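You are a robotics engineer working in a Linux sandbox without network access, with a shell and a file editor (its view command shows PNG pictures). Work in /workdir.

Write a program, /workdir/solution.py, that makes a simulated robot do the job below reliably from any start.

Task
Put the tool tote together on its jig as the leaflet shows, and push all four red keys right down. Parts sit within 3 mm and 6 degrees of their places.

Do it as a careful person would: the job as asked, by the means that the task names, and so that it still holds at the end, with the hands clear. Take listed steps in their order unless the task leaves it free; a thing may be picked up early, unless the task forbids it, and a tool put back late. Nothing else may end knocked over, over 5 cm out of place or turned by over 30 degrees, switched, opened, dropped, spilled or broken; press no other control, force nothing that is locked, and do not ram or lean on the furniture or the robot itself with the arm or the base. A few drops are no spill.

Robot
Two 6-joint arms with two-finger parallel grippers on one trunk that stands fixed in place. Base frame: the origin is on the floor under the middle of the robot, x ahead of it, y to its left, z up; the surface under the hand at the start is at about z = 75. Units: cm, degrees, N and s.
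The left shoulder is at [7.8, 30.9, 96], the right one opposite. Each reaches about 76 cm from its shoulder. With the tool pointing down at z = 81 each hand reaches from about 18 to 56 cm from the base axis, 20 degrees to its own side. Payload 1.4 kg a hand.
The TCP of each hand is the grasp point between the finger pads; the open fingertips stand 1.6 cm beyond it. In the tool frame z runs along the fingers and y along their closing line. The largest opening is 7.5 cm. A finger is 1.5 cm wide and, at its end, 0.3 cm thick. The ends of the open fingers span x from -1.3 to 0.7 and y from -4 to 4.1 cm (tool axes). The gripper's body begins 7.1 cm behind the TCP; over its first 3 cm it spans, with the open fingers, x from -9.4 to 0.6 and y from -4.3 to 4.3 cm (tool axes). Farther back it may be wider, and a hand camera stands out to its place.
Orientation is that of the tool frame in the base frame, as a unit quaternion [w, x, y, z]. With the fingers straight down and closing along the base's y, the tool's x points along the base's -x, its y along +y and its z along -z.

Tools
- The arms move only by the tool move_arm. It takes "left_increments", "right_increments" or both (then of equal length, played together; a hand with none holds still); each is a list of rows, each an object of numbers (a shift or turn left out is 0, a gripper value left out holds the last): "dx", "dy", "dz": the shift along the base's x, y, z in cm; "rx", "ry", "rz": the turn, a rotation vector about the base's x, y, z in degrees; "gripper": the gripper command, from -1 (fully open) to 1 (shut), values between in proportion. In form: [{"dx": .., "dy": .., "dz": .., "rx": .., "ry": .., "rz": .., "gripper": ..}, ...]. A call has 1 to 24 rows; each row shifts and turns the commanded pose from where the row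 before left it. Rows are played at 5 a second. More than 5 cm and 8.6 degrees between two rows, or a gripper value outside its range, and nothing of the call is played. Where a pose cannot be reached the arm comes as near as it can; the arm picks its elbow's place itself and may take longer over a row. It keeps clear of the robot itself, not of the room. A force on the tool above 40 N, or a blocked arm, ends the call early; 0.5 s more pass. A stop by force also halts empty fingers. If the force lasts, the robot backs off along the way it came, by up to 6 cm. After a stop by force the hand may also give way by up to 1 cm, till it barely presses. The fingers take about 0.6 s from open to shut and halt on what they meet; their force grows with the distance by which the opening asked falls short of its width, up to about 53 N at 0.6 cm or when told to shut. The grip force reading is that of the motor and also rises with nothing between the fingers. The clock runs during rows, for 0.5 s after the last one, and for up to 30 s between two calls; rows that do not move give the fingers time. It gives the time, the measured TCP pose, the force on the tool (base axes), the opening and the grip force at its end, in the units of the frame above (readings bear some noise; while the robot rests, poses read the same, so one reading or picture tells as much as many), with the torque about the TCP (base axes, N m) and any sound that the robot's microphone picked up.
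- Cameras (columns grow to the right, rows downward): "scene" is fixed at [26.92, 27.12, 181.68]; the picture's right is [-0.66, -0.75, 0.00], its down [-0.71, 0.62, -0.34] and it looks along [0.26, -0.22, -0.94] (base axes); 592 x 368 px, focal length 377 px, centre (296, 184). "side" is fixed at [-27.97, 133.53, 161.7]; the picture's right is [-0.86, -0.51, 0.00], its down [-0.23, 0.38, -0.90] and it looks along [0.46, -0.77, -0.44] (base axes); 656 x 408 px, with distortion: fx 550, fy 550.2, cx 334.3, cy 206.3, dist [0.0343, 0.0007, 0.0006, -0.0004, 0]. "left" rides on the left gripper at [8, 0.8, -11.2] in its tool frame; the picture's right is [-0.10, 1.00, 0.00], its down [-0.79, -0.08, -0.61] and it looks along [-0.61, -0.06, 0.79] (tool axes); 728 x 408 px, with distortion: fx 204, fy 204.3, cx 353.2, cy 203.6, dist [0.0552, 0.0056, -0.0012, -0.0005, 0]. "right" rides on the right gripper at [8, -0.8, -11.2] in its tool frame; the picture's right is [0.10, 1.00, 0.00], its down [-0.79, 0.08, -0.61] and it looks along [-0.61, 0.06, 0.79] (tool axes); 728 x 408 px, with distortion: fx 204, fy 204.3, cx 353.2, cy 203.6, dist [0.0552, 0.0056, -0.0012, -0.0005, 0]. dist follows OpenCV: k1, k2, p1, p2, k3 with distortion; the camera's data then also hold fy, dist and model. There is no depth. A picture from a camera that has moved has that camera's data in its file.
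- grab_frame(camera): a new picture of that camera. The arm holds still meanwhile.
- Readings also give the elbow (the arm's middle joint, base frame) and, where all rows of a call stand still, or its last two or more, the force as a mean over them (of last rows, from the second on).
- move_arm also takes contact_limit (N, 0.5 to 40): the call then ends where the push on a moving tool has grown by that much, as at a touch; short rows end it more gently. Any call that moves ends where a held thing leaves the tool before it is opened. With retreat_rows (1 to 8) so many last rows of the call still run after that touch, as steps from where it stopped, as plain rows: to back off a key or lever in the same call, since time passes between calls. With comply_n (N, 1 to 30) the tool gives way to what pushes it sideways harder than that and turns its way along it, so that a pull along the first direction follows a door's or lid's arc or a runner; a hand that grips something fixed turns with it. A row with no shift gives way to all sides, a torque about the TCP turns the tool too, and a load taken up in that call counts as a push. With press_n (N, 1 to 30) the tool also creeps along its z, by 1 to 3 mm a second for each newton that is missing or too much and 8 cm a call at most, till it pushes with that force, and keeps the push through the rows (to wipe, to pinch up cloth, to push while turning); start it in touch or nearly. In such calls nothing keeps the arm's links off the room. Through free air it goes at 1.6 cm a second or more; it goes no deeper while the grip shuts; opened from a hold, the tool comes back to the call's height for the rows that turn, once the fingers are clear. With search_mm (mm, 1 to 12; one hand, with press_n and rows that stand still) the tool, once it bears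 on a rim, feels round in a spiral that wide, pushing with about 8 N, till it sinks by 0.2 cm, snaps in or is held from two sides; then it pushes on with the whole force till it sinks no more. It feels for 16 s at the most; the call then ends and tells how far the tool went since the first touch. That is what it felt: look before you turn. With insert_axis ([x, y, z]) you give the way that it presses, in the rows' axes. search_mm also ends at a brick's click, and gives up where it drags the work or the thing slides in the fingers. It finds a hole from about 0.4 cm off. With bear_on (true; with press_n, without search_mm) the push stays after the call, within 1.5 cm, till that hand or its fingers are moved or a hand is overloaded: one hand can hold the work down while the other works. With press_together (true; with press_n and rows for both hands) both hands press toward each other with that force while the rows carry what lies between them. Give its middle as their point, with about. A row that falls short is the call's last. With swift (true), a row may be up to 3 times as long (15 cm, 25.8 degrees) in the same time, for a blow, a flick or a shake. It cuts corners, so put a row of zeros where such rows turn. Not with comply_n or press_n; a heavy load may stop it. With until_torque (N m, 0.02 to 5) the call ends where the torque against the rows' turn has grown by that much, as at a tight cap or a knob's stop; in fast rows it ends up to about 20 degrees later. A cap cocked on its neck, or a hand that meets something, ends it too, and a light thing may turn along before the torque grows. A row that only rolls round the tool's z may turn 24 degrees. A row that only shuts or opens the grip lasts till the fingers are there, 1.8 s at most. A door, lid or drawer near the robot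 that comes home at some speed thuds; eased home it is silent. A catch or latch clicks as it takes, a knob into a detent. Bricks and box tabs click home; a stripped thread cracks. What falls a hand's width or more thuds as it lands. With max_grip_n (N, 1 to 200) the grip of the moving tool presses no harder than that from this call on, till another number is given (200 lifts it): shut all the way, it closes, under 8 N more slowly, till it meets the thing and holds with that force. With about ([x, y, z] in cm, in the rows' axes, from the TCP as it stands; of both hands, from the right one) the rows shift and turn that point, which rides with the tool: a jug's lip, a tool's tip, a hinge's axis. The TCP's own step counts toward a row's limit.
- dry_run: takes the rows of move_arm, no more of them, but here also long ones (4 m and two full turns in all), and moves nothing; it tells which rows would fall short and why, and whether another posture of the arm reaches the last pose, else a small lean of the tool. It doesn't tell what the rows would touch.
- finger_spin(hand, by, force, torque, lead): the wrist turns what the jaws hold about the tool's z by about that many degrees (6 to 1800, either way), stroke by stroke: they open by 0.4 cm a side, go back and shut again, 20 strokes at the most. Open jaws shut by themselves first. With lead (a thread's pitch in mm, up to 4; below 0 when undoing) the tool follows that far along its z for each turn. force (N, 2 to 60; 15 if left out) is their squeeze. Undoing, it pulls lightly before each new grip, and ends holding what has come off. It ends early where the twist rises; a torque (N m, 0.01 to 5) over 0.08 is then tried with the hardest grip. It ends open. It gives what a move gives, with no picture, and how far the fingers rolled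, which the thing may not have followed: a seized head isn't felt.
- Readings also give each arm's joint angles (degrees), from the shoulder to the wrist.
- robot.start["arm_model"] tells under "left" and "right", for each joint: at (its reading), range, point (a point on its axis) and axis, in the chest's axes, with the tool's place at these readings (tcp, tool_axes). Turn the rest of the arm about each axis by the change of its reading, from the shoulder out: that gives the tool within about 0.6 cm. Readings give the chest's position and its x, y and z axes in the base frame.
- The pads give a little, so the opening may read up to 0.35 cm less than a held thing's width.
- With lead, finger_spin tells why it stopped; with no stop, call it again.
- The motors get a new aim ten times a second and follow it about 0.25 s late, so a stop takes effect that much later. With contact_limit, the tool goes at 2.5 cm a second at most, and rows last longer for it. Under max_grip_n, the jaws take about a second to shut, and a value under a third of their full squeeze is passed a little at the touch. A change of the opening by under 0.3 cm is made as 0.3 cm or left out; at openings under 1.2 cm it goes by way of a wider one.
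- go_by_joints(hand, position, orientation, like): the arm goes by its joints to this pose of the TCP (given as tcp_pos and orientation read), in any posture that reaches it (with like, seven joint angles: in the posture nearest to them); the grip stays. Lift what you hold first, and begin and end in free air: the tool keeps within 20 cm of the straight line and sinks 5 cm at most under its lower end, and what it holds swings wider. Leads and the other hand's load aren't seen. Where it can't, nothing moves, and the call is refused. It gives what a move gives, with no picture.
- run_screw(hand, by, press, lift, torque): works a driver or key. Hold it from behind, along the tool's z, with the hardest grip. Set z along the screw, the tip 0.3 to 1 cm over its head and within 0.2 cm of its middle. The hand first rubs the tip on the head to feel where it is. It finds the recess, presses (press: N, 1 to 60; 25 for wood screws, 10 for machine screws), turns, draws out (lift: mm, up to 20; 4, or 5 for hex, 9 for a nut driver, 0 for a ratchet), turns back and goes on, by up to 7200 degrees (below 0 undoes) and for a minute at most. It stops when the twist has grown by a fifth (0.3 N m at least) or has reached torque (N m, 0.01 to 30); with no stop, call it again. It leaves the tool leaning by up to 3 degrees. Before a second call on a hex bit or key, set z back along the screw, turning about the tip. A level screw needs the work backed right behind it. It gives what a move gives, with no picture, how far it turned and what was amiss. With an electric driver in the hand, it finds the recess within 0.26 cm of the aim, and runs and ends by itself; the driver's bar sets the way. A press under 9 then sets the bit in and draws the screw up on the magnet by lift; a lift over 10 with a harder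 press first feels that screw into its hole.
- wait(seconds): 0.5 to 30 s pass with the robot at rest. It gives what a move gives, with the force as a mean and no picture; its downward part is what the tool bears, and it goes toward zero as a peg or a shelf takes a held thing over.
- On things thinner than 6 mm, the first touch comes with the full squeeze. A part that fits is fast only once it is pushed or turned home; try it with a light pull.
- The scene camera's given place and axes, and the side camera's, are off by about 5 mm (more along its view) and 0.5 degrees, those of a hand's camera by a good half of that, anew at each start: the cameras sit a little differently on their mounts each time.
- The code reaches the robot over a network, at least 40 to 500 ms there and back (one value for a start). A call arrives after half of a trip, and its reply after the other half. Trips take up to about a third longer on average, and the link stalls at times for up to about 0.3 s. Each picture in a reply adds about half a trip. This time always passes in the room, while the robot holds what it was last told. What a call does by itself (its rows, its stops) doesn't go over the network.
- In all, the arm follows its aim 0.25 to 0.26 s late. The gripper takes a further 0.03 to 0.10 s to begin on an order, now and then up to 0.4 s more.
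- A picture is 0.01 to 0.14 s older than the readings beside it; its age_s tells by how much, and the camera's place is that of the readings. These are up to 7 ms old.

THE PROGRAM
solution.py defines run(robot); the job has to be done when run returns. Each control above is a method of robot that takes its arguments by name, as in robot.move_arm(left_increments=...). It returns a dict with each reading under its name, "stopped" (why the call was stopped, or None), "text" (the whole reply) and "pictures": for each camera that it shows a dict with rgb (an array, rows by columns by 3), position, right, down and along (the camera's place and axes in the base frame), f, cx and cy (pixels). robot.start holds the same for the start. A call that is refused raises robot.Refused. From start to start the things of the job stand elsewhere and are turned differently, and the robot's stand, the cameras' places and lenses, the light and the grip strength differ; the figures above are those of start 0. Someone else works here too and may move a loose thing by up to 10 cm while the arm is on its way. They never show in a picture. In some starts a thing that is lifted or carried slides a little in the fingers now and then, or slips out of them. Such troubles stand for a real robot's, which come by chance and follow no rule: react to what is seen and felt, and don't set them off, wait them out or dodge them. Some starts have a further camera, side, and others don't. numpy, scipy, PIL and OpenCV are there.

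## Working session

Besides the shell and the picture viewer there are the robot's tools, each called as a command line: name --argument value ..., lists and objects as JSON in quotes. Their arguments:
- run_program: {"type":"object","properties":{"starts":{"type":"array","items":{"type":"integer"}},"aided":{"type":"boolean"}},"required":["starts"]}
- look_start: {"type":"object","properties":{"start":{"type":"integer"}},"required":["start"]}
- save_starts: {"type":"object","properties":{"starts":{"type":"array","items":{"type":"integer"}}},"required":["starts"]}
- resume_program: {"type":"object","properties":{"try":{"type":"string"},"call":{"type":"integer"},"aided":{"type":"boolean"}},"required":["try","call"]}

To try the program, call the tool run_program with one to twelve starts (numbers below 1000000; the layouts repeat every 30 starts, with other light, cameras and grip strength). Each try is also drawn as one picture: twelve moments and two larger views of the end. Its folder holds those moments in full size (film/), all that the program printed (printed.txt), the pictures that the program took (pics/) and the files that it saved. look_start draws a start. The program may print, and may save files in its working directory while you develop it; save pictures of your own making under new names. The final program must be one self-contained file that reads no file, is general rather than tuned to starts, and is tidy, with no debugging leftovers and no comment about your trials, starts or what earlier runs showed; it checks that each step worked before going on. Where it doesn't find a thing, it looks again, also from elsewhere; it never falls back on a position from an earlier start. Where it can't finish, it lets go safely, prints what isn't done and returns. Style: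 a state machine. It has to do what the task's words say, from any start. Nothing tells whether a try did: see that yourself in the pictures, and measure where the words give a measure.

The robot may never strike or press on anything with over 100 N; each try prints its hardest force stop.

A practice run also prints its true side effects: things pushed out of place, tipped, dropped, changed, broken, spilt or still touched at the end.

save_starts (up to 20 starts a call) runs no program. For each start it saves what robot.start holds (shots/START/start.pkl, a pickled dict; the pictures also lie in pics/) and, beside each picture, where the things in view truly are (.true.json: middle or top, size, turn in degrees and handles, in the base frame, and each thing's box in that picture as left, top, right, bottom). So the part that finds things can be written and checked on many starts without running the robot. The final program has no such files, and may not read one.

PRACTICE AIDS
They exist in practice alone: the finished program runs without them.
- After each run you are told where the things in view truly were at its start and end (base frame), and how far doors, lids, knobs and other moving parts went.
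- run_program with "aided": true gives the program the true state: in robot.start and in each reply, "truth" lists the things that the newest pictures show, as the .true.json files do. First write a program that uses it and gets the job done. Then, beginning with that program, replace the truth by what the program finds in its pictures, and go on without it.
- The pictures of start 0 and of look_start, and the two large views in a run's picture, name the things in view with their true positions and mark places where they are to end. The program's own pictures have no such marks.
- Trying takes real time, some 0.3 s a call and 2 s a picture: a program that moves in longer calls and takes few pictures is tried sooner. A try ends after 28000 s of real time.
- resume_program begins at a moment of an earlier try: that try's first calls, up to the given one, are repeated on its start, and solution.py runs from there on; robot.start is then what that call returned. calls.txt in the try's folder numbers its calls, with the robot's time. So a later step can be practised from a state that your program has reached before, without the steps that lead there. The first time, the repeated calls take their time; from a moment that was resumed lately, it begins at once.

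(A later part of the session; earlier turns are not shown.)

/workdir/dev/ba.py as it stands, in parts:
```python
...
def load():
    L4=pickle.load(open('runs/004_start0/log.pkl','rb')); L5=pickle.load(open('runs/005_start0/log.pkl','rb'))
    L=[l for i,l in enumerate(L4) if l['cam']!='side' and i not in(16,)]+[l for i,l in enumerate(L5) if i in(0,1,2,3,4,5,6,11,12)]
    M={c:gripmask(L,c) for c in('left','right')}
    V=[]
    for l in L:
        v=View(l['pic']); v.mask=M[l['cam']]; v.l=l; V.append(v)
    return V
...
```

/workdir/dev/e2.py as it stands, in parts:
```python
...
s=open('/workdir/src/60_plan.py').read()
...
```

run_program --starts '[90,91,92,93,94,95,96,97,98,99]'

```text
start 90: the program ran to its end; ended at 1275 s after 860 calls; force stops 0; side effects: none; picture: runs/070_start90/film.png
truly, at the start (base frame, cm): tote end middle [56.5, -29.2, 83.4], turned -90.0 degrees; tote handle middle [50.5, 38.5, 76.9], turned -172.0 degrees; tote end middle [56.5, 15.2, 83.4], turned 90.0 degrees; tenon key middle [46.9, 28.2, 76.8], turned -107.0 degrees; tote side middle [51.5, -37.0, 78.6], turned 0.0 degrees; tenon key middle [45.8, 20.2, 76.8], turned 57.0 degrees; tote side middle [51.5, -43.0, 78.6], turned 180.0 degrees; tenon key middle [47.5, 14.7, 76.8], turned -30.0 degrees; tote divider middle [56.5, 22.0, 78.5], turned 0.0 degrees; tenon key middle [39.6, 7.3, 76.8], turned 135.0 degrees; tote divider middle [56.5, 27.5, 78.5], turned 0.0 degrees; tote bottom middle [51.5, -7.0, 78.7], turned -90.0 degrees; tool tote jig board middle [49.0, -7.0, 77.2], turned -90.0 degrees
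truly, at the end (base frame, cm): tote end middle [51.4, -17.7, 83.4], turned -90.0 degrees; tote handle middle [51.4, -7.0, 88.3], turned 90.0 degrees; tote end middle [51.5, 3.8, 83.4], turned 90.0 degrees; tenon key middle [51.4, -19.2, 79.7], turned 90.0 degrees; tote side middle [46.4, -6.9, 82.4], turned 90.0 degrees; tenon key middle [51.4, -19.1, 88.9], turned 90.0 degrees; tote side middle [56.4, -7.0, 82.4], turned -90.0 degrees; tenon key middle [51.5, 5.3, 79.7], turned -90.0 degrees; tote divider middle [51.3, -10.5, 82.3], turned 0.0 degrees; tenon key middle [51.5, 5.2, 88.9], turned -90.0 degrees; tote divider middle [51.4, -3.5, 82.3], turned 0.0 degrees
The tote is together, with all four keys down.

start 91: the program ran to its end; ended at 1360 s after 797 calls; force stops 0; side effects: none; picture: runs/070_start91/film.png
truly, at the start (base frame, cm): tote end middle [51.5, -24.2, 83.4], turned -90.0 degrees; tote handle middle [45.5, 39.0, 76.9], turned 0.0 degrees; tote end middle [51.5, 20.2, 83.4], turned 90.0 degrees; tenon key middle [29.9, 27.5, 76.8], turned 20.0 degrees; tote side middle [46.5, -32.0, 78.6], turned 0.0 degrees; tenon key middle [42.1, 24.4, 76.8], turned -148.0 degrees; tote side middle [46.5, -38.0, 78.6], turned 180.0 degrees; tenon key middle [28.0, 21.2, 76.8], turned -2.0 degrees; tote divider middle [51.5, 27.0, 78.5], turned 0.0 degrees; tenon key middle [36.8, 7.2, 76.8], turned 80.0 degrees; tote divider middle [51.5, 32.5, 78.5], turned 0.0 degrees; tote bottom middle [46.5, -2.0, 78.7], turned -90.0 degrees; tool tote jig board middle [44.0, -2.0, 77.2], turned -90.0 degrees
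truly, at the end (base frame, cm): tote end middle [46.4, -12.7, 83.4], turned -90.0 degrees; tote handle middle [46.5, -2.0, 88.3], turned -90.0 degrees; tote end middle [46.5, 8.8, 83.4], turned 90.0 degrees; tenon key middle [46.5, 10.3, 79.7], turned -90.0 degrees; tote side middle [41.5, -1.9, 82.4], turned 90.0 degrees; tenon key middle [46.4, -14.1, 88.9], turned 90.0 degrees; tote side middle [51.5, -1.9, 82.4], turned -90.0 degrees; tenon key middle [46.6, 10.2, 88.9], turned -90.0 degrees; tote divider middle [46.5, -5.4, 82.3], turned 0.0 degrees; tenon key middle [46.4, -14.2, 79.7], turned 90.0 degrees; tote divider middle [46.4, 1.6, 82.3], turned 0.0 degrees
The tote is together, with all four keys down.

start 92: the program ran to its end; ended at 1494 s after 911 calls; force stops 0; side effects: none; picture: runs/070_start92/film.png
truly, at the start (base frame, cm): tote end middle [56.5, -24.2, 83.4], turned -90.0 degrees; tote handle middle [42.5, 43.7, 76.9], turned 7.0 degrees; tote end middle [56.5, 20.2, 83.4], turned 90.0 degrees; tenon key middle [44.4, 30.6, 76.8], turned 97.0 degrees; tote side middle [51.5, -32.0, 78.6], turned 0.0 degrees; tenon key middle [33.4, 23.8, 76.8], turned -81.0 degrees; tote side middle [51.5, -38.0, 78.6], turned 180.0 degrees; tenon key middle [33.0, 20.3, 76.8], turned -11.0 degrees; tote divider middle [56.5, 27.0, 78.5], turned 0.0 degrees; tenon key middle [39.5, 15.2, 76.8], turned 86.0 degrees; tote divider middle [56.5, 32.5, 78.5], turned 0.0 degrees; tote bottom middle [51.5, -2.0, 78.7], turned -90.0 degrees; tool tote jig board middle [49.0, -2.0, 77.2], turned -90.0 degrees
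truly, at the end (base frame, cm): tote end middle [51.4, -12.7, 83.4], turned -90.0 degrees; tote handle middle [51.4, -1.9, 88.3], turned -90.0 degrees; tote end middle [51.5, 8.9, 83.4], turned 90.0 degrees; tenon key middle [51.5, -14.1, 79.7], turned 90.0 degrees; tote side middle [46.4, -1.8, 82.4], turned 90.0 degrees; tenon key middle [51.4, 10.3, 79.7], turned -90.0 degrees; tote side middle [56.4, -1.8, 82.4], turned -90.0 degrees; tenon key middle [51.5, 10.3, 88.9], turned -90.0 degrees; tote divider middle [51.4, -5.3, 82.3], turned 0.0 degrees; tenon key middle [51.5, -14.1, 88.9], turned 91.0 degrees; tote divider middle [51.4, 1.7, 82.3], turned 0.0 degrees
left end, carry_over: something holds the left arm back
left end, recover: the end has slid in the fingers
handle, check_fit: the handle is not in its place
The tote is together, with all four keys down.

start 93: the program ran to its end; ended at 992 s after 611 calls; force stops 0; side effects: none; picture: runs/070_start93/film.png
truly, at the start (base frame, cm): tote end middle [56.5, -19.2, 83.4], turned -90.0 degrees; tote handle middle [50.5, 44.0, 76.9], turned 0.0 degrees; tote end middle [56.5, 25.2, 83.4], turned 90.0 degrees; tenon key middle [49.2, 36.4, 76.8], turned -32.0 degrees; tote side middle [51.5, -27.0, 78.6], turned 0.0 degrees; tenon key middle [33.7, 32.0, 76.8], turned 166.0 degrees; tote side middle [51.5, -33.0, 78.6], turned 180.0 degrees; tenon key middle [31.3, 26.8, 76.8], turned 0.0 degrees; tote divider middle [56.5, 32.0, 78.5], turned 0.0 degrees; tenon key middle [41.4, 13.9, 76.8], turned -65.0 degrees; tote divider middle [56.5, 37.5, 78.5], turned 0.0 degrees
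truly, at the end (base frame, cm): tote end middle [51.4, -7.9, 83.4], turned -90.0 degrees; tote handle middle [51.4, 13.9, 88.3], turned -92.0 degrees; tote end middle [51.4, 13.7, 83.4], turned 90.0 degrees; tenon key middle [49.2, 36.4, 76.8], turned -32.0 degrees; tote side middle [46.4, 2.8, 82.4], turned 90.0 degrees; tenon key middle [33.7, 32.0, 76.8], turned 165.0 degrees; tote side middle [56.4, 2.8, 82.4], turned -90.0 degrees; tenon key middle [51.4, -9.3, 79.7], turned 90.0 degrees; tote divider middle [51.4, -0.7, 82.3], turned 0.0 degrees; tenon key middle [51.4, 15.1, 79.7], turned -90.0 degrees; tote divider middle [51.4, 6.3, 82.3], turned 0.0 degrees
handle, regrip: no way to take the handle again
handle, regrip: no way to take the handle again
handle, regrip: no way to take the handle again
handle, regrip: no way to take the handle again
handle, regrip: no way to take the handle again
handle, regrip: no way to take the handle again
handle, regrip: no way to take the handle again
handle, regrip: no way to take the handle again
handle, regrip: no way to take the handle again
handle, regrip: no way to take the handle again
handle, regrip: no way to take the handle again
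Not done: handle, left key of the handle, right key of the handle

start 94: the program ran to its end; ended at 1270 s after 837 calls; force stops 0; side effects: none; picture: runs/070_start94/film.png
truly, at the start (base frame, cm): tote end middle [56.5, -24.2, 83.4], turned -90.0 degrees; tote handle middle [50.5, 39.0, 76.9], turned 0.0 degrees; tote end middle [56.5, 20.2, 83.4], turned 90.0 degrees; tenon key middle [45.9, 34.6, 76.8], turned -13.0 degrees; tote side middle [51.5, -32.0, 78.6], turned 0.0 degrees; tenon key middle [33.4, 23.9, 76.8], turned -99.0 degrees; tote side middle [51.5, -38.0, 78.6], turned 180.0 degrees; tenon key middle [41.5, 22.1, 78.9], turned -90.0 degrees; tote divider middle [56.5, 27.0, 78.5], turned 0.0 degrees; tenon key middle [45.7, 19.8, 76.8], turned 135.0 degrees; tote divider middle [56.5, 32.5, 78.5], turned 0.0 degrees; tote bottom middle [51.5, -2.0, 78.7], turned -90.0 degrees; tool tote jig board middle [49.0, -2.0, 77.2], turned -90.0 degrees
truly, at the end (base frame, cm): tote end middle [51.5, -12.8, 83.4], turned -90.0 degrees; tote handle middle [51.5, -2.0, 88.3], turned -90.0 degrees; tote end middle [51.5, 8.8, 83.4], turned 90.0 degrees; tenon key middle [51.6, 10.2, 88.9], turned -90.0 degrees; tote side middle [46.5, -1.9, 82.4], turned 90.0 degrees; tenon key middle [51.5, -14.2, 79.7], turned 90.0 degrees; tote side middle [56.5, -2.0, 82.4], turned -90.0 degrees; tenon key middle [51.5, 10.2, 79.7], turned -90.0 degrees; tote divider middle [51.6, -5.5, 82.3], turned 0.0 degrees; tenon key middle [51.4, -14.2, 88.9], turned 91.0 degrees; tote divider middle [51.5, 1.5, 82.3], turned 0.0 degrees
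far side, fetch: the right arm was stopped: stopped in row 4 (right hand): the held thing left the tool; the commanded pose is now the measured one
The tote is together, with all four keys down.

start 95: the program ran to its end; ended at 1193 s after 821 calls; force stops 0; side effects: none; picture: runs/070_start95/film.png
truly, at the start (base frame, cm): tote end middle [51.5, -24.2, 83.4], turned -90.0 degrees; tote handle middle [45.7, 44.1, 76.9], turned 35.0 degrees; tote end middle [51.5, 20.2, 83.4], turned 90.0 degrees; tenon key middle [46.6, 30.1, 76.8], turned 178.0 degrees; tote side middle [46.5, -32.0, 78.6], turned 0.0 degrees; tenon key middle [36.5, 26.9, 78.9], turned -90.0 degrees; tote side middle [46.5, -38.0, 78.6], turned 180.0 degrees; tenon key middle [27.3, 24.3, 76.8], turned -167.0 degrees; tote divider middle [51.5, 27.0, 78.5], turned 0.0 degrees; tenon key middle [31.7, 20.3, 76.8], turned 16.0 degrees; tote divider middle [51.5, 32.5, 78.5], turned 0.0 degrees; tote bottom middle [46.5, -2.0, 78.7], turned -90.0 degrees; tool tote jig board middle [44.0, -2.0, 77.2], turned -90.0 degrees
truly, at the end (base frame, cm): tote end middle [46.5, -12.7, 83.4], turned -90.0 degrees; tote handle middle [46.6, -2.0, 88.3], turned -90.0 degrees; tote end middle [46.6, 8.8, 83.4], turned 90.0 degrees; tenon key middle [46.6, -14.2, 88.9], turned 92.0 degrees; tote side middle [41.6, -1.9, 82.4], turned 90.0 degrees; tenon key middle [46.5, 10.2, 88.9], turned -90.0 degrees; tote side middle [51.6, -1.9, 82.4], turned -90.0 degrees; tenon key middle [46.5, -14.2, 79.7], turned 90.0 degrees; tote divider middle [46.5, -5.4, 82.3], turned 0.0 degrees; tenon key middle [46.6, 10.3, 79.7], turned -90.0 degrees; tote divider middle [46.5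, 1.6, 82.3], turned 0.0 degrees
The tote is together, with all four keys down.

start 96: the program ran to its end; ended at 886 s after 531 calls; force stops 0; side effects: none; picture: runs/070_start96/film.png
truly, at the start (base frame, cm): tote end middle [56.5, -34.2, 83.4], turned -90.0 degrees; tote handle middle [52.8, 34.2, 76.9], turned 151.0 degrees; tote end middle [56.5, 10.2, 83.4], turned 90.0 degrees; tenon key middle [35.6, 23.9, 76.8], turned 58.0 degrees; tote side middle [51.5, -42.0, 78.6], turned 0.0 degrees; tenon key middle [41.5, 16.9, 78.9], turned -90.0 degrees; tote side middle [51.5, -48.0, 78.6], turned 180.0 degrees; tenon key middle [37.7, 13.6, 76.8], turned -139.0 degrees; tote divider middle [56.5, 17.0, 78.5], turned 0.0 degrees; tenon key middle [33.4, -2.3, 76.8], turned -117.0 degrees; tote divider middle [56.5, 22.5, 78.5], turned 0.0 degrees; tote bottom middle [51.5, -12.0, 78.7], turned -90.0 degrees; tool tote jig board middle [49.0, -12.0, 77.2], turned -90.0 degrees
truly, at the end (base frame, cm): tote end middle [51.4, -22.7, 83.4], turned -90.0 degrees; tote handle middle [52.8, 34.4, 76.9], turned 152.0 degrees; tote end middle [51.4, -1.1, 83.4], turned 89.0 degrees; tenon key middle [51.4, 0.3, 79.7], turned -91.0 degrees; tote side middle [46.4, -11.7, 82.4], turned 90.0 degrees; tenon key middle [41.5, 16.9, 78.9], turned -90.0 degrees; tote side middle [56.4, -11.9, 82.4], turned -90.0 degrees; tenon key middle [37.7, 13.6, 76.8], turned -139.0 degrees; tote divider middle [51.4, -15.3, 82.3], turned -1.0 degrees; tenon key middle [51.4, -24.1, 79.7], turned 90.0 degrees; tote divider middle [56.5, 22.5, 78.5], turned 0.0 degrees; tool tote jig board middle [49.0, -12.0, 77.2], turned -90.0 degrees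; tote bottom middle [51.4, -11.9, 78.7], turned -90.0 degrees
right divider, check_fit: something holds the left arm back
right divider, check_fit: something holds the left arm back
right divider, check_fit: something holds the left arm back
right divider, check_fit: something holds the left arm back
right divider, check_fit: something holds the left arm back
right divider, check_fit: something holds the left arm back
right divider, check_fit: the left arm was stopped: out of reach
right divider, check_fit: the left arm was stopped: out of reach
right divider, check_fit: the left arm was stopped: out of reach
right divider, check_fit: the left arm was stopped: out of reach
right divider, check_fit: the left arm was stopped: out of reach
Not done: left divider, handle, left key of the handle, right key of the handle

start 97: the program ran to its end; ended at 1408 s after 878 calls; force stops 0; side effects: none; picture: runs/070_start97/film.png
truly, at the start (base frame, cm): tote end middle [51.5, -24.2, 83.4], turned -90.0 degrees; tote handle middle [48.3, 44.4, 76.9], turned 145.0 degrees; tote end middle [51.5, 20.2, 83.4], turned 90.0 degrees; tenon key middle [30.8, 28.6, 76.8], turned -109.0 degrees; tote side middle [46.5, -32.0, 78.6], turned 0.0 degrees; tenon key middle [39.2, 25.6, 76.8], turned -86.0 degrees; tote side middle [46.5, -38.0, 78.6], turned 180.0 degrees; tenon key middle [31.2, 21.9, 76.8], turned 91.0 degrees; tote divider middle [51.5, 27.0, 78.5], turned 0.0 degrees; tenon key middle [26.8, 18.5, 76.8], turned -9.0 degrees; tote divider middle [51.5, 32.5, 78.5], turned 0.0 degrees; tote bottom middle [46.5, -2.0, 78.7], turned -90.0 degrees; tool tote jig board middle [44.0, -2.0, 77.2], turned -90.0 degrees
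truly, at the end (base frame, cm): tote end middle [46.5, -12.8, 83.4], turned -90.0 degrees; tote handle middle [46.5, -2.0, 88.3], turned 90.0 degrees; tote end middle [46.5, 8.8, 83.4], turned 90.0 degrees; tenon key middle [46.5, 10.2, 88.9], turned -90.0 degrees; tote side middle [41.5, -2.1, 82.4], turned 90.0 degrees; tenon key middle [46.5, -14.1, 88.9], turned 90.0 degrees; tote side middle [51.5, -2.0, 82.4], turned -90.0 degrees; tenon key middle [46.5, -14.3, 79.7], turned 90.0 degrees; tote divider middle [46.5, -5.6, 82.3], turned 0.0 degrees; tenon key middle [46.5, 10.2, 79.7], turned -90.0 degrees; tote divider middle [46.4, 1.4, 82.3], turned 0.0 degrees
The tote is together, with all four keys down.

start 98: the program ran to its end; ended at 849 s after 523 calls; force stops 0; side effects: none; picture: runs/070_start98/film.png
truly, at the start (base frame, cm): tote end middle [56.5, -29.2, 83.4], turned -90.0 degrees; tote handle middle [45.1, 37.2, 76.9], turned -176.0 degrees; tote end middle [56.5, 15.2, 83.4], turned 90.0 degrees; tenon key middle [45.7, 24.7, 76.8], turned 108.0 degrees; tote side middle [51.5, -37.0, 78.6], turned 0.0 degrees; tenon key middle [54.8, 18.8, 76.8], turned -29.0 degrees; tote side middle [51.5, -43.0, 78.6], turned 180.0 degrees; tenon key middle [47.6, 15.7, 76.8], turned 15.0 degrees; tote divider middle [56.5, 22.0, 78.5], turned 0.0 degrees; tenon key middle [36.5, 9.5, 76.8], turned -88.0 degrees; tote divider middle [56.5, 27.5, 78.5], turned 0.0 degrees; tote bottom middle [51.5, -7.0, 78.7], turned -90.0 degrees; tool tote jig board middle [49.0, -7.0, 77.2], turned -90.0 degrees
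truly, at the end (base frame, cm): tote end middle [51.5, -17.8, 83.4], turned -90.0 degrees; tote handle middle [45.1, 37.2, 76.9], turned -176.0 degrees; tote end middle [51.4, 3.9, 83.4], turned 90.0 degrees; tenon key middle [45.7, 24.7, 76.8], turned 108.0 degrees; tote side middle [46.4, -6.8, 82.4], turned 90.0 degrees; tenon key middle [54.8, 18.8, 76.8], turned -29.0 degrees; tote side middle [56.4, -6.8, 82.4], turned -90.0 degrees; tenon key middle [51.5, -19.2, 79.7], turned 90.0 degrees; tote divider middle [51.4, -10.3, 82.3], turned -1.0 degrees; tenon key middle [51.4, 5.3, 79.7], turned -90.0 degrees; tote divider middle [56.5, 27.5, 78.5], turned 0.0 degrees
left divider, fetch: something holds the left arm back
left divider, fetch: something holds the left arm back
left divider, fetch: something holds the left arm back
left divider, fetch: something holds the left arm back
left divider, fetch: something holds the left arm back
left divider, fetch: something holds the left arm back
left divider, fetch: something holds the left arm back
left divider, fetch: something holds the left arm back
left divider, fetch: something holds the left arm back
left divider, fetch: something holds the left arm back
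left divider, fetch: something holds the left arm back
Not done: left divider, handle, left key of the handle, right key of the handle

start 99: the program ran to its end; ended at 1234 s after 821 calls; force stops 0; side effects: none; picture: runs/070_start99/film.png
truly, at the start (base frame, cm): tote end middle [56.5, -24.2, 83.4], turned -90.0 degrees; tote handle middle [50.5, 39.0, 76.9], turned 0.0 degrees; tote end middle [56.5, 20.2, 83.4], turned 90.0 degrees; tenon key middle [42.4, 43.5, 76.8], turned 91.0 degrees; tote side middle [51.5, -32.0, 78.6], turned 0.0 degrees; tenon key middle [44.6, 33.6, 76.8], turned -118.0 degrees; tote side middle [51.5, -38.0, 78.6], turned 180.0 degrees; tenon key middle [45.7, 22.1, 76.8], turned 107.0 degrees; tote divider middle [56.5, 27.0, 78.5], turned 0.0 degrees; tenon key middle [36.8, 20.5, 76.8], turned 39.0 degrees; tote divider middle [56.5, 32.5, 78.5], turned 0.0 degrees; tote bottom middle [51.5, -2.0, 78.7], turned -90.0 degrees; tool tote jig board middle [49.0, -2.0, 77.2], turned -90.0 degrees
truly, at the end (base frame, cm): tote end middle [51.4, -12.8, 83.4], turned -90.0 degrees; tote handle middle [51.5, -2.0, 88.3], turned -90.0 degrees; tote end middle [51.5, 8.8, 83.4], turned 90.0 degrees; tenon key middle [51.5, 10.2, 88.9], turned -90.0 degrees; tote side middle [46.4, -1.9, 82.4], turned 90.0 degrees; tenon key middle [51.5, -14.2, 79.7], turned 90.0 degrees; tote side middle [56.4, -1.9, 82.4], turned -90.0 degrees; tenon key middle [51.5, -14.2, 88.9], turned 90.0 degrees; tote divider middle [51.4, -5.4, 82.3], turned 0.0 degrees; tenon key middle [51.5, 10.2, 79.7], turned -90.0 degrees; tote divider middle [51.4, 1.6, 82.3], turned 0.0 degrees
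The tote is together, with all four keys down.
```

```bash
cd /workdir; ls runs/070_start96 runs/070_start96/film; ls runs/070_start96/pics | tail -12; tail -60 runs/070_start96/calls.txt | cut -c1-260
```

```text
runs/070_start96:
calls.txt
film
film.png
pics
printed.txt
solution.py

runs/070_start96/film:
00_0s.png
01_33s.png
02_73s.png
03_112s.png
04_156s.png
05_216s.png
06_302s.png
07_421s.png
08_577s.png
09_679s.png
10_795s.png
11_886s.png
557_left.json
557_left.png
563_left.json
563_left.png
567_left.json
567_left.png
571_left.json
571_left.png
575_left.json
575_left.png
579_left.json
579_left.png
472 821.5 s dry_run
473 824.7 s move_arm
474 825.1 s dry_run
475 826.5 s move_arm
476 827.6 s move_arm
477 829.6 s move_arm
478 830.6 s move_arm
479 830.9 s grab_frame
480 832.2 s dry_run
481 833.6 s move_arm
482 834.6 s move_arm
483 836.8 s move_arm
484 837.8 s move_arm
485 838.1 s grab_frame
486 839.3 s dry_run
487 840.9 s move_arm
488 841.9 s move_arm
489 844.0 s move_arm
490 845.2 s move_arm
491 845.5 s grab_frame
492 846.7 s dry_run
493 848.1 s move_arm
494 849.1 s move_arm
495 851.2 s move_arm
496 852.2 s move_arm
497 852.6 s grab_frame
498 853.8 s dry_run
499 855.0 s move_arm
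500 856.1 s move_arm
501 858.2 s move_arm
502 859.2 s move_arm
503 859.5 s grab_frame
504 861.0 s dry_run
505 862.0 s move_arm
506 863.0 s move_arm
507 865.0 s move_arm
508 866.1 s move_arm
509 866.4 s grab_frame
510 867.8 s dry_run
511 868.8 s move_arm
512 869.8 s move_arm
513 870.1 s grab_frame
514 871.5 s dry_run
515 872.5 s move_arm
516 873.6 s move_arm
517 873.9 s grab_frame
518 875.0 s dry_run
519 876.0 s move_arm
520 877.1 s move_arm
521 877.4 s grab_frame
522 878.6 s dry_run
523 879.7 s move_arm
524 880.7 s move_arm
525 881.0 s grab_frame
526 882.2 s dry_run
527 883.2 s move_arm
528 883.7 s dry_run
529 884.7 s move_arm
530 885.2 s dry_run
531 886.2 s move_arm
```

View /workdir/runs/070_start96/film.png

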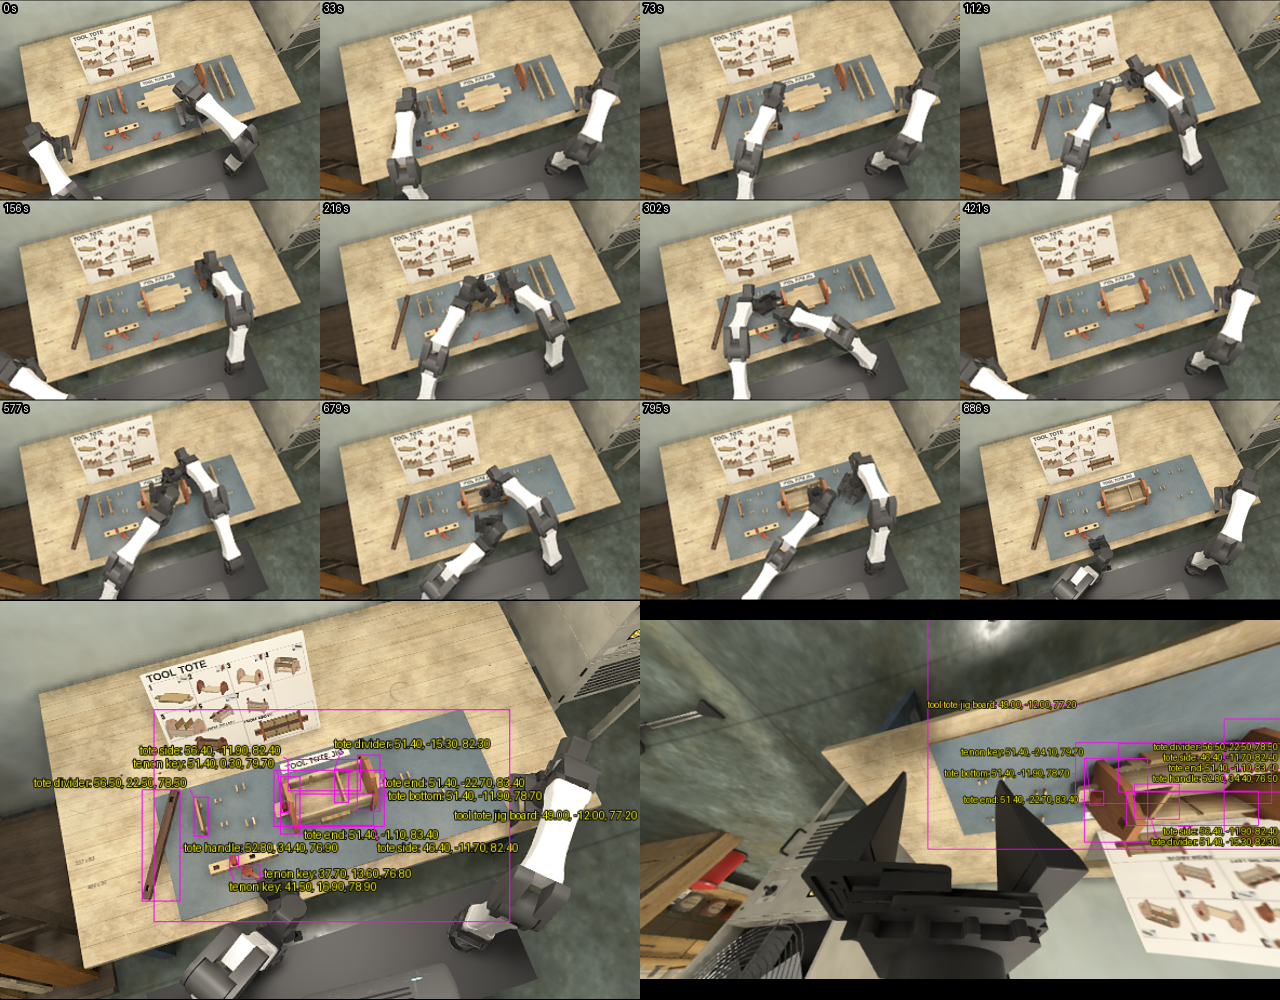

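View /workdir/runs/070_start98/film.png

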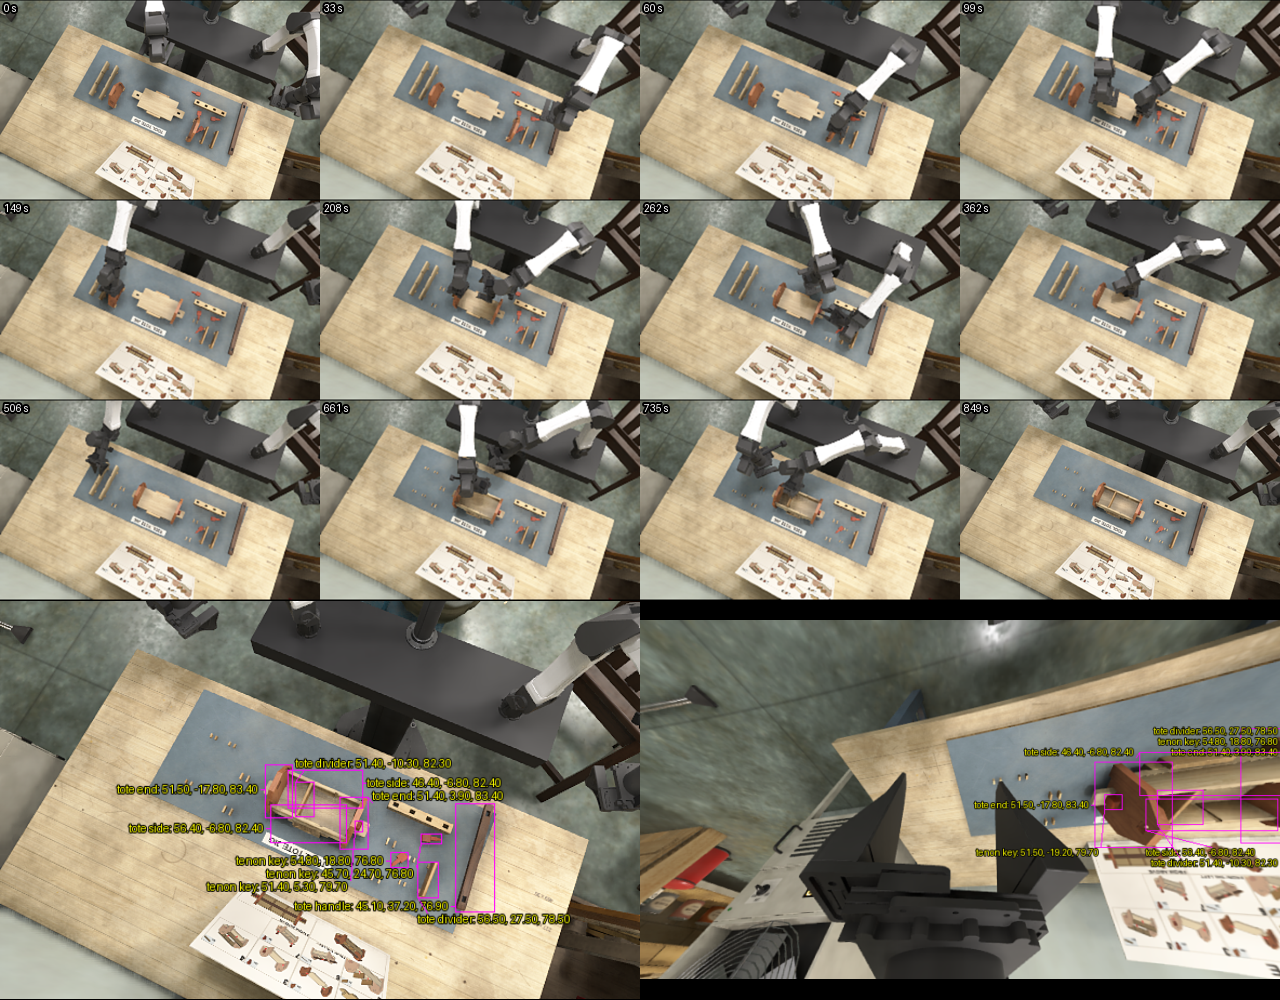

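```bash
cd /workdir && cat runs/070_start96/pics/579_left.json; python - <<'E'
import json,glob,numpy as np
for r in ('96','98'):
    fs=sorted(glob.glob(f'runs/070_start{r}/pics/*.json'))[-34:]
    for f in fs:
        d=json.load(open(f)); print(r,f.split('/')[-1],np.round(d['position'],1),np.round(d['along'],2), d.get('t',''))
E
sed -n 425,472p runs/070_start96/calls.txt | paste - - - -; sed -n 430,523p runs/070_start98/calls.txt | paste - - - -; sed -n 1,95p src/40_arm.py
```

```text
{"position": [18.94, 5.59, 81.5], "right": [0.1156, 0.9663, -0.2304], "down": [-0.2374, 0.2521, 0.9381], "along": [0.9645, -0.0537, 0.2586], "f": 204.0, "cx": 353.2, "cy": 203.6, "fy": 204.3, "dist": [0.0552, 0.0056, -0.0012, -0.0005, 0], "model": "radial", "age_s": 0.056}96 436_right.json [ 47.2 -25.4  92.8] [-0.06  0.94 -0.33] 
96 444_left.json [22.4 -5.2 91.2] [ 0.94 -0.31  0.16] 
96 445_right.json [ 47.2 -25.4  90. ] [-0.06  0.94 -0.33] 
96 448_right.json [ 47.2 -25.4  94.1] [-0.06  0.94 -0.33] 
96 449_left.json [22.4 -5.2 91.2] [ 0.94 -0.31  0.16] 
96 458_left.json [38.9 17.4 84. ] [ 0.99 -0.07  0.08] 
96 460_left.json [40.2 17.5 81.1] [ 0.99 -0.07  0.09] 
96 466_left.json [40.2 17.6 83.3] [ 0.99 -0.07  0.09] 
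96 474_right.json [ 34.1 -26.5 105.4] [ 0.41 -0.24 -0.88] 
96 475_left.json [ 34.6 -15.4  91.4] [ 1.   -0.05  0.06] 
96 478_right.json [ 34.2 -26.5 105.4] [ 0.41 -0.24 -0.88] 
96 479_left.json [ 34.7 -15.7  90.8] [ 1.   -0.06  0.07] 
96 486_right.json [ 34.2 -26.5 105.4] [ 0.41 -0.24 -0.88] 
96 487_left.json [ 34.9 -15.4  90.1] [ 1.   -0.06  0.07] 
96 493_right.json [ 34.2 -26.4 105.4] [ 0.4  -0.25 -0.88] 
96 494_left.json [ 34.8 -15.7  90.1] [ 1.   -0.05  0.08] 
96 500_right.json [ 34.3 -26.4 105.4] [ 0.4  -0.25 -0.88] 
96 501_left.json [ 34.9 -15.7  89.6] [ 1.   -0.04  0.09] 
96 505_right.json [ 34.3 -26.4 105.4] [ 0.4  -0.25 -0.88] 
96 506_left.json [ 34.7 -15.6  88.8] [ 1.   -0.05  0.09] 
96 518_right.json [ 34.3 -26.4 105.4] [ 0.4  -0.25 -0.88] 
96 519_left.json [ 34.7 -15.5  85. ] [ 1.   -0.05  0.08] 
96 523_left.json [ 33.7 -14.7  85.2] [ 0.99 -0.06  0.1 ] 
96 524_right.json [ 34.3 -26.4 105.4] [ 0.4  -0.25 -0.88] 
96 532_left.json [ 32.4 -13.3  85.1] [ 0.98 -0.05  0.18] 
96 539_left.json [ 31.  -10.9  84.4] [ 0.97 -0.02  0.26] 
96 545_left.json [28.  -6.8 83.3] [ 0.97 -0.02  0.26] 
96 551_left.json [24.9 -2.6 83.7] [ 0.96 -0.03  0.26] 
96 557_left.json [21.8  1.7 83.5] [ 0.97 -0.05  0.26] 
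96 563_left.json [19.   5.6 81.4] [ 0.96 -0.05  0.26] 
96 567_left.json [18.9  5.6 81.5] [ 0.96 -0.05  0.26] 
96 571_left.json [18.9  5.6 81.5] [ 0.96 -0.05  0.26] 
96 575_left.json [18.9  5.6 81.5] [ 0.96 -0.05  0.26] 
96 579_left.json [18.9  5.6 81.5] [ 0.96 -0.05  0.26] 
98 419_left.json [23.3  2.8 94.7] [ 0.67 -0.74 -0.04] 
98 420_right.json [ 46.7 -20.5  99.1] [-0.04  0.94 -0.33] 
98 422_left.json [23.3  2.8 94.7] [ 0.67 -0.74 -0.05] 
98 423_right.json [ 45.4 -20.8  98.7] [ 0.01  0.95 -0.32] 
98 430_left.json [23.3  2.8 94.7] [ 0.67 -0.74 -0.05] 
98 431_right.json [ 46.8 -20.8  95.6] [-0.03  0.95 -0.32] 
98 438_left.json [23.3  2.8 94.7] [ 0.67 -0.74 -0.05] 
98 439_right.json [ 46.8 -20.7  92.8] [-0.04  0.95 -0.32] 
98 444_left.json [23.3  2.8 94.6] [ 0.67 -0.74 -0.05] 
98 445_right.json [ 46.8 -20.6  90. ] [-0.04  0.95 -0.32] 
98 448_right.json [ 46.8 -20.6  94. ] [-0.03  0.95 -0.32] 
98 449_left.json [23.3  2.8 94.6] [ 0.67 -0.74 -0.05] 
98 459_left.json [41.1 22.4 85.3] [ 1.   -0.05 -0.05] 
98 461_left.json [42.5 22.6 82.3] [ 1.   -0.05 -0.05] 
98 465_left.json [42.3 22.7 84.2] [ 1.   -0.06 -0.06] 
98 473_right.json [ 34.5 -21.2 105.5] [ 0.4  -0.28 -0.88] 
98 474_left.json [ 37.1 -10.1  92.5] [ 1.   -0.07 -0.06] 
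98 480_right.json [ 34.5 -21.2 105.6] [ 0.4  -0.27 -0.87] 
98 481_left.json [ 36.9 -10.3  91.1] [ 1.   -0.07 -0.04] 
98 487_right.json [ 34.5 -21.2 105.6] [ 0.4  -0.27 -0.87] 
98 488_left.json [ 36.7 -10.2  91.2] [ 1.   -0.07 -0.04] 
98 492_right.json [ 34.5 -21.2 105.6] [ 0.4  -0.27 -0.87] 
98 493_left.json [ 36.8 -10.3  91.3] [ 1.   -0.07 -0.04] 
98 497_right.json [ 34.5 -21.2 105.6] [ 0.4  -0.27 -0.87] 
98 498_left.json [ 36.8 -10.2  90.1] [ 1.   -0.07 -0.04] 
98 511_right.json [ 34.5 -21.1 105.6] [ 0.4  -0.27 -0.87] 
98 512_left.json [ 36.8 -10.2  85.9] [ 1.   -0.07 -0.04] 
98 517_left.json [36.  -9.4 86.3] [ 1.   -0.06 -0.02] 
98 518_right.json [ 34.5 -21.1 105.6] [ 0.4  -0.27 -0.87] 
98 526_left.json [33.7 -6.5 91.2] [ 1.   -0.08 -0.05] 
98 547_left.json [25.9  2.8 94.4] [ 0.99 -0.08 -0.07] 
98 554_left.json [24.1  4.7 91.8] [ 1.   -0.08 -0.06] 
98 560_left.json [21.6  7.4 91. ] [ 1.   -0.08 -0.05] 
98 566_left.json [51.1 42.7 88.8] [ 0.19 -0.93 -0.3 ] 
425 749.8 s move_arm	426 751.0 s move_arm	427 751.4 s grab_frame	428 752.2 s grab_frame
429 753.8 s move_arm	430 754.9 s move_arm	431 756.2 s move_arm	432 757.2 s move_arm
433 758.2 s move_arm	434 758.5 s grab_frame	435 759.4 s grab_frame	436 761.2 s move_arm
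437 762.3 s move_arm	438 763.5 s move_arm	439 764.5 s move_arm	440 765.5 s move_arm
441 765.8 s grab_frame	442 766.7 s grab_frame	443 768.7 s move_arm	444 770.1 s move_arm
445 773.4 s move_arm	446 776.6 s move_arm	447 779.9 s move_arm	448 780.2 s grab_frame
449 781.1 s grab_frame	450 783.1 s move_arm	451 786.5 s move_arm	452 787.9 s move_arm
453 788.2 s grab_frame	454 789.4 s grab_frame	455 791.7 s move_arm	456 793.3 s move_arm
457 795.0 s move_arm	458 796.6 s move_arm	459 798.2 s move_arm	460 799.8 s move_arm
461 801.3 s move_arm	462 804.5 s move_arm	463 807.7 s move_arm	464 811.0 s move_arm
465 811.3 s grab_frame	466 812.1 s grab_frame	467 814.4 s move_arm	468 816.4 s move_arm
469 817.6 s move_arm	470 818.0 s grab_frame	471 819.0 s grab_frame	472 821.5 s dry_run
430 727.3 s move_arm	431 727.6 s grab_frame	432 728.4 s grab_frame	433 729.9 s move_arm
434 730.8 s move_arm	435 731.8 s move_arm	436 733.0 s move_arm	437 734.0 s move_arm
438 734.2 s grab_frame	439 735.0 s grab_frame	440 736.7 s move_arm	441 737.7 s move_arm
442 738.0 s grab_frame	443 738.8 s grab_frame	444 740.8 s move_arm	445 742.1 s move_arm
446 745.3 s move_arm	447 745.6 s grab_frame	448 746.3 s grab_frame	449 748.5 s move_arm
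450 750.1 s move_arm	451 751.7 s move_arm	452 753.4 s move_arm	453 754.9 s move_arm
454 756.5 s move_arm	455 758.1 s move_arm	456 759.7 s move_arm	457 761.4 s move_arm
458 764.5 s move_arm	459 767.8 s move_arm	460 771.0 s move_arm	461 771.3 s grab_frame
462 772.1 s grab_frame	463 774.5 s move_arm	464 776.6 s move_arm	465 777.6 s move_arm
466 777.9 s grab_frame	467 778.9 s grab_frame	468 781.4 s dry_run	469 785.1 s move_arm
470 785.5 s dry_run	471 788.1 s move_arm	472 789.1 s move_arm	473 791.1 s move_arm
474 792.1 s move_arm	475 792.3 s grab_frame	476 793.7 s dry_run	477 795.4 s move_arm
478 796.3 s move_arm	479 797.1 s dry_run	480 798.2 s move_arm	481 799.3 s move_arm
482 799.9 s dry_run	483 801.1 s move_arm	484 802.1 s move_arm	485 802.7 s dry_run
486 803.9 s move_arm	487 804.8 s move_arm	488 805.5 s dry_run	489 806.7 s move_arm
490 807.7 s move_arm	491 808.3 s dry_run	492 809.3 s move_arm	493 810.3 s move_arm
494 812.3 s move_arm	495 813.3 s move_arm	496 813.5 s grab_frame	497 814.7 s dry_run
498 815.7 s move_arm	499 816.7 s move_arm	500 818.7 s move_arm	501 819.7 s move_arm
502 820.0 s grab_frame	503 821.4 s dry_run	504 822.6 s move_arm	505 823.6 s move_arm
506 825.5 s move_arm	507 826.5 s move_arm	508 826.8 s grab_frame	509 827.8 s dry_run
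510 833.0 s move_arm	511 834.0 s move_arm	512 836.0 s move_arm	513 837.0 s move_arm
514 837.2 s grab_frame	515 838.2 s dry_run	516 839.6 s move_arm	517 840.6 s move_arm
518 841.0 s dry_run	519 845.8 s move_arm	520 846.8 s move_arm	521 847.1 s dry_run
522 848.3 s move_arm	523 849.3 s move_arm		

# ---------------------------------------------------------------- one arm

OPEN = 7.5
JOINT_AXES = "zyyyxz"
FRICTION_LAG = np.array([0.12, 0.22, 0.22, 0.2, 0.2, 0.2]) * DEG
STIFFNESS = np.array([80, 80, 80, 10, 10, 10]) * 100.0
LIMIT_MARGIN = 4 * DEG
LEAST_BEND = 15 * DEG
EASY_MARGIN = np.array([4, 4, 17, 6, 4, 4]) * DEG
# How the joints turn to draw the wrist straight toward the shoulder.
DRAW_IN = np.array([0, -0.5, 1, -0.5, 0, 0])


class Setback(Exception):
    """A step did not go as planned."""


def eased(count):
    shares = np.arange(1, count + 1) / count
    return shares * shares * (3 - 2 * shares)


def rows_for(frames, pace):
    """Rows needed for a path, at about so many cm (and twice as many degrees) a row."""
    steps = np.array([apart(b, a) for a, b in zip(frames, frames[1:])])
    effort = np.maximum(np.linalg.norm(steps[:, :3], axis=1), np.linalg.norm(steps[:, 3:], axis=1) / DEG / 2)
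    return int(effort.max() * len(steps) / pace) + 1


class Arm:
    """Kinematics, the errors of the readings as far as they are known, and motion."""

    # Base, fingers and camera mount; then per joint its offset, sag, play and passing error.
    DOUBT = np.r_[spread((1.5, 1.5, 0.8), 1.2), spread(0.3, 1.5), spread(0.3, 0.35),
                  np.repeat((1.0, 0.6, 0.08, 0.1), 6) * DEG]

    def __init__(self, robot, name, base, first):
        self.robot, self.name, self.base = robot, name, base
        self.block = np.arange(first, first + len(self.DOUBT))
        self.sign = 1 if name == "left" else -1
        self.other, self.held, self.width = None, None, 0.0
        self.fingers, self.errors = np.eye(4), np.zeros((4, 6))
        self.side, self.bias = np.zeros(6), np.zeros(6)
        self.travelled, self.tint = 0.0, np.zeros(2)
        self.angles = self.measure_links(robot.start)
        self.take(robot.start)
        self.aim = self.angles.copy()
        self.lens = Lens(robot.start["pictures"][name])
        self.mount = inverse(self.reading) @ self.lens.pose

    def read_pose(self, reply):
        turn = Rotation.from_quat(reply[self.name + "_orientation"], scalar_first=True)
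        return pose(turn.as_matrix(), reply[self.name + "_tcp_pos"])

    def measure_links(self, start):
        """Takes the links and limits from the robot's own model, and returns the present joint angles."""
        model, used = start["arm_model"][self.name], [0, 1, 3, 4, 5, 6]
        points = np.array(model["point"])[used] + start["chest position"]
        axes, tool = np.array(model["axis"])[used], self.read_pose(start)
        along = np.linalg.lstsq(np.c_[axes[4], -axes[5]], points[5] - points[4], rcond=None)[0]
        wrist = points[5] + along[1] * axes[5]
        self.wrist = carry(inverse(tool), wrist[None])[0]
        lengths = np.linalg.norm(np.diff([*points[1:4], wrist], axis=0), axis=1)
        self.links = np.array([points[0], (np.hypot(*(points[1] - points[0])[:2]), 0, (points[1] - points[0])[2]),
                               *np.outer(lengths, Z), (0, 0, 0)])
        angles = self.solve(tool)
        senses = np.sign((self.joint_lines(angles)[1] * axes).sum(1))
        room = (np.array(model["range"])[used] - np.array(model["at"])[used, None]) * DEG
        self.lowest, self.highest = np.sort(angles[:, None] + senses[:, None] * room).T
        self.lowest, self.highest = self.lowest + LIMIT_MARGIN, self.highest - LIMIT_MARGIN
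        self.lowest[2] = LEAST_BEND
        return angles

    def chain(self, angles):
        frames = [np.eye(4)]
        for k, (link, axis) in enumerate(zip(self.links, JOINT_AXES)):
            frames.append(frames[-1] @ shift(link) @ spin(axis, angles[..., k]))
        return np.stack(frames[1:], -3)

    def flange(self, angles):
        return self.chain(angles)[..., 5, :, :] @ shift(-self.wrist)

    def joint_lines(self, angles):
        frames = self.chain(angles)
        axes = [frames[..., k, :3, "xyz".index(axis)] for k, axis in enumerate(JOINT_AXES)]
        return frames[..., :3, 3], np.stack(axes, -2)

    def solve(self, tool):
        """Joint angles for tool poses in the base frame; out of reach the elbow is straight."""
        turn = tool[..., :3, :3]
        wrist = tool[..., :3, 3] + turn @ self.wrist - self.links[0]
        upper, fore, hand = self.links[2:5, 2]
        swing = np.arctan2(wrist[..., 1], wrist[..., 0])
        turn = spin("z", -swing)[..., :3, :3] @ turn
```

```bash
cd /workdir && cat > solution.py <<'E'
def run(robot):
    print({k: v for k, v in robot.start.items() if k not in ("pictures", "arm_model", "truth", "text")})
    print(robot.start["text"][:1800])
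    print(robot.dry_run(left_increments=[{}])["text"])
    print(robot.move_arm(left_increments=[{}, {}])["text"][:1200])
E
sync
```

```text
(no output)
```

resume_program --try "070_start98" --call 464 --aided true

```text
start 98: the program ran to its end; ended at 778 s after 2 calls; force stops 0; side effects: none; picture: runs/071_start98/film.png
truly, at the start (base frame, cm): tote end middle [56.5, -29.2, 83.4], turned -90.0 degrees; tote handle middle [45.1, 37.2, 76.9], turned -176.0 degrees; tote end middle [56.5, 15.2, 83.4], turned 90.0 degrees; tenon key middle [45.7, 24.7, 76.8], turned 108.0 degrees; tote side middle [51.5, -37.0, 78.6], turned 0.0 degrees; tenon key middle [54.8, 18.8, 76.8], turned -29.0 degrees; tote side middle [51.5, -43.0, 78.6], turned 180.0 degrees; tenon key middle [47.6, 15.7, 76.8], turned 15.0 degrees; tote divider middle [56.5, 22.0, 78.5], turned 0.0 degrees; tenon key middle [36.5, 9.5, 76.8], turned -88.0 degrees; tote divider middle [56.5, 27.5, 78.5], turned 0.0 degrees; tote bottom middle [51.5, -7.0, 78.7], turned -90.0 degrees; tool tote jig board middle [49.0, -7.0, 77.2], turned -90.0 degrees
truly, at the end (base frame, cm): tote end middle [51.5, -17.8, 83.4], turned -90.0 degrees; tote handle middle [45.1, 37.2, 76.9], turned -176.0 degrees; tote end middle [51.4, 3.8, 83.4], turned 90.0 degrees; tenon key middle [45.7, 24.7, 76.8], turned 108.0 degrees; tote side middle [46.4, -6.9, 82.4], turned 90.0 degrees; tenon key middle [54.8, 18.8, 76.8], turned -29.0 degrees; tote side middle [56.4, -6.9, 82.4], turned -90.0 degrees; tenon key middle [51.5, -19.2, 79.7], turned 90.0 degrees; tote divider middle [51.4, -10.4, 82.3], turned 0.0 degrees; tenon key middle [51.4, 5.2, 79.7], turned -90.0 degrees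; tote divider middle [56.5, 27.5, 78.5], turned 0.0 degrees; tote bottom middle [51.4, -7.0, 78.7], turned -90.0 degrees; tool tote jig board middle [49.0, -7.0, 77.2], turned -90.0 degrees; tool tote leaflet middle [86.8, 4.9, 88.3], turned -92.0 degrees
{'stopped': None, 't': 776.6, 'left_tcp_pos': [49.86, -10.47, 86.81], 'left_orientation': [0.424, 0.0, 0.906, -0.006], 'left_force': [0.5, 0.1, -0.4], 'left_ft_torque': [0.0, -0.04, -0.04], 'left_width': 1.89, 'left_grasp_force': 0.0, 'left_joint angles': [49.9, 53.8, 0.0, 61.2, 26.7, 125.5, 37.2], 'left_elbow': [20.98, 12.2, 111.59], 'right_tcp_pos': [39.73, -24.69, 93.29], 'right_orientation': [-0.065, 0.389, 0.918, 0.051], 'right_force': [-0.4, 0.2, -0.3], 'right_ft_torque': [-0.02, -0.02, 0.04], 'right_width': 7.47, 'right_grasp_force': 0.1, 'right_joint angles': [-0.3, 26.2, 0.0, 85.0, 73.4, 81.7, 45.2], 'right_elbow': [19.7, -30.1, 119.7], "left joints allow a turn about the tool's z of": [160.0, -80.0], 'chest position': [-0.0, 0.0, 96.01], 'chest axes': [[1.0, 0.0, 0.0], [0.0, 1.0, 0.0], [0.0, 0.0, 1.0]]}
t: 776.6
left_tcp_pos: [49.86, -10.47, 86.81]
left_orientation: [0.424, 0.0, 0.906, -0.006]
left_force: [0.5, 0.1, -0.4]
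left_ft_torque: [0.0, -0.04, -0.04]
left_width: 1.89
left_grasp_force: 0.0
left_joint angles: [49.9, 53.8, 0.0, 61.2, 26.7, 125.5, 37.2]
left_elbow: [20.98, 12.2, 111.59]
right_tcp_pos: [39.73, -24.69, 93.29]
right_orientation: [-0.065, 0.389, 0.918, 0.051]
right_force: [-0.4, 0.2, -0.3]
right_ft_torque: [-0.02, -0.02, 0.04]
right_width: 7.47
right_grasp_force: 0.1
right_joint angles: [-0.3, 26.2, 0.0, 85.0, 73.4, 81.7, 45.2]
right_elbow: [19.7, -30.1, 119.7]
left joints allow a turn about the tool's z of: [160.0, -80.0]
chest position: [-0.0, 0.0, 96.01]
chest axes: [[1.0, 0.0, 0.0], [0.0, 1.0, 0.0], [0.0, 0.0, 1.0]]
every row is in reach
t: 778.0
left_tcp_pos: [49.86, -10.48, 86.81]
left_orientation: [0.424, 0.0, 0.906, -0.006]
left_force: [-0.1, -0.5, -1.1]
left_mean force: [0.27, -0.3, -0.72]
left_ft_torque: [-0.02, -0.05, -0.03]
left_width: 1.89
left_grasp_force: 0.2
left_joint angles: [49.9, 53.8, 0.0, 61.2, 26.7, 125.5, 37.2]
left_elbow: [20.98, 12.2, 111.59]
right_tcp_pos: [39.73, -24.69, 93.29]
right_orientation: [-0.065, 0.389, 0.918, 0.051]
right_force: [-0.8, 0.0, -1.1]
right_mean force: [-0.59, 0.29, 0.26]
right_ft_torque: [-0.04, -0.02, 0.05]
right_width: 7.47
right_grasp_force: 0.1
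right_joint angles: [-0.3, 26.2, 0.0, 85.0, 73.4, 81.7, 45.2]
right_elbow: [19.7, -30.1, 119.7]
left joints allow a turn about the tool's z of: [160.0, -80.0]
chest position: [-0.0, 0.0, 96.01]
chest axes: [[1.0, 0.0, 0.0], [0.0, 1.0, 0.0], [0.0, 0.0, 1.0]]
```

```bash
cd /workdir && cat > solution.py <<'E'
import numpy as np
def show(tag, r):
    print(tag, r["left_tcp_pos"], r["left_joint angles"], r["stopped"], [l for l in r["text"].split("\n") if not l.startswith(("left_", "right_", "chest", "t:", "truth"))][:3])
def run(robot):
    m = robot.start.get("arm_model")
    if m: print(m["left"]["range"])
    for rows in ([{"dz": 1}] * 4, [{"dz": -1}] * 2, [{"dx": -1, "dz": 1}] * 3, [{"dx": 1}] * 3, [{"dy": -1}] * 3):
        print(rows[0], robot.dry_run(left_increments=rows)["text"][:400])
    show("0", robot.start)
    for k in range(4):
        show("up", robot.move_arm(left_increments=[{"dz": 0.8}] * 2))
E
python -c "
import pickle;s=pickle.load(open('shots/0/start.pkl','rb'));print(s['arm_model']['left']['range'], s['arm_model']['left']['at'])"; sync
```

```text
[[-148.0, 173.0], [-88.0, 118.0], [0.0, 0.0], [2.0, 175.0], [-88.0, 88.0], [2.0, 178.0], [-118.0, 118.0]] [-26.45, 5.06, 0.0, 94.79, 79.91, 90.54, -26.43]
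```

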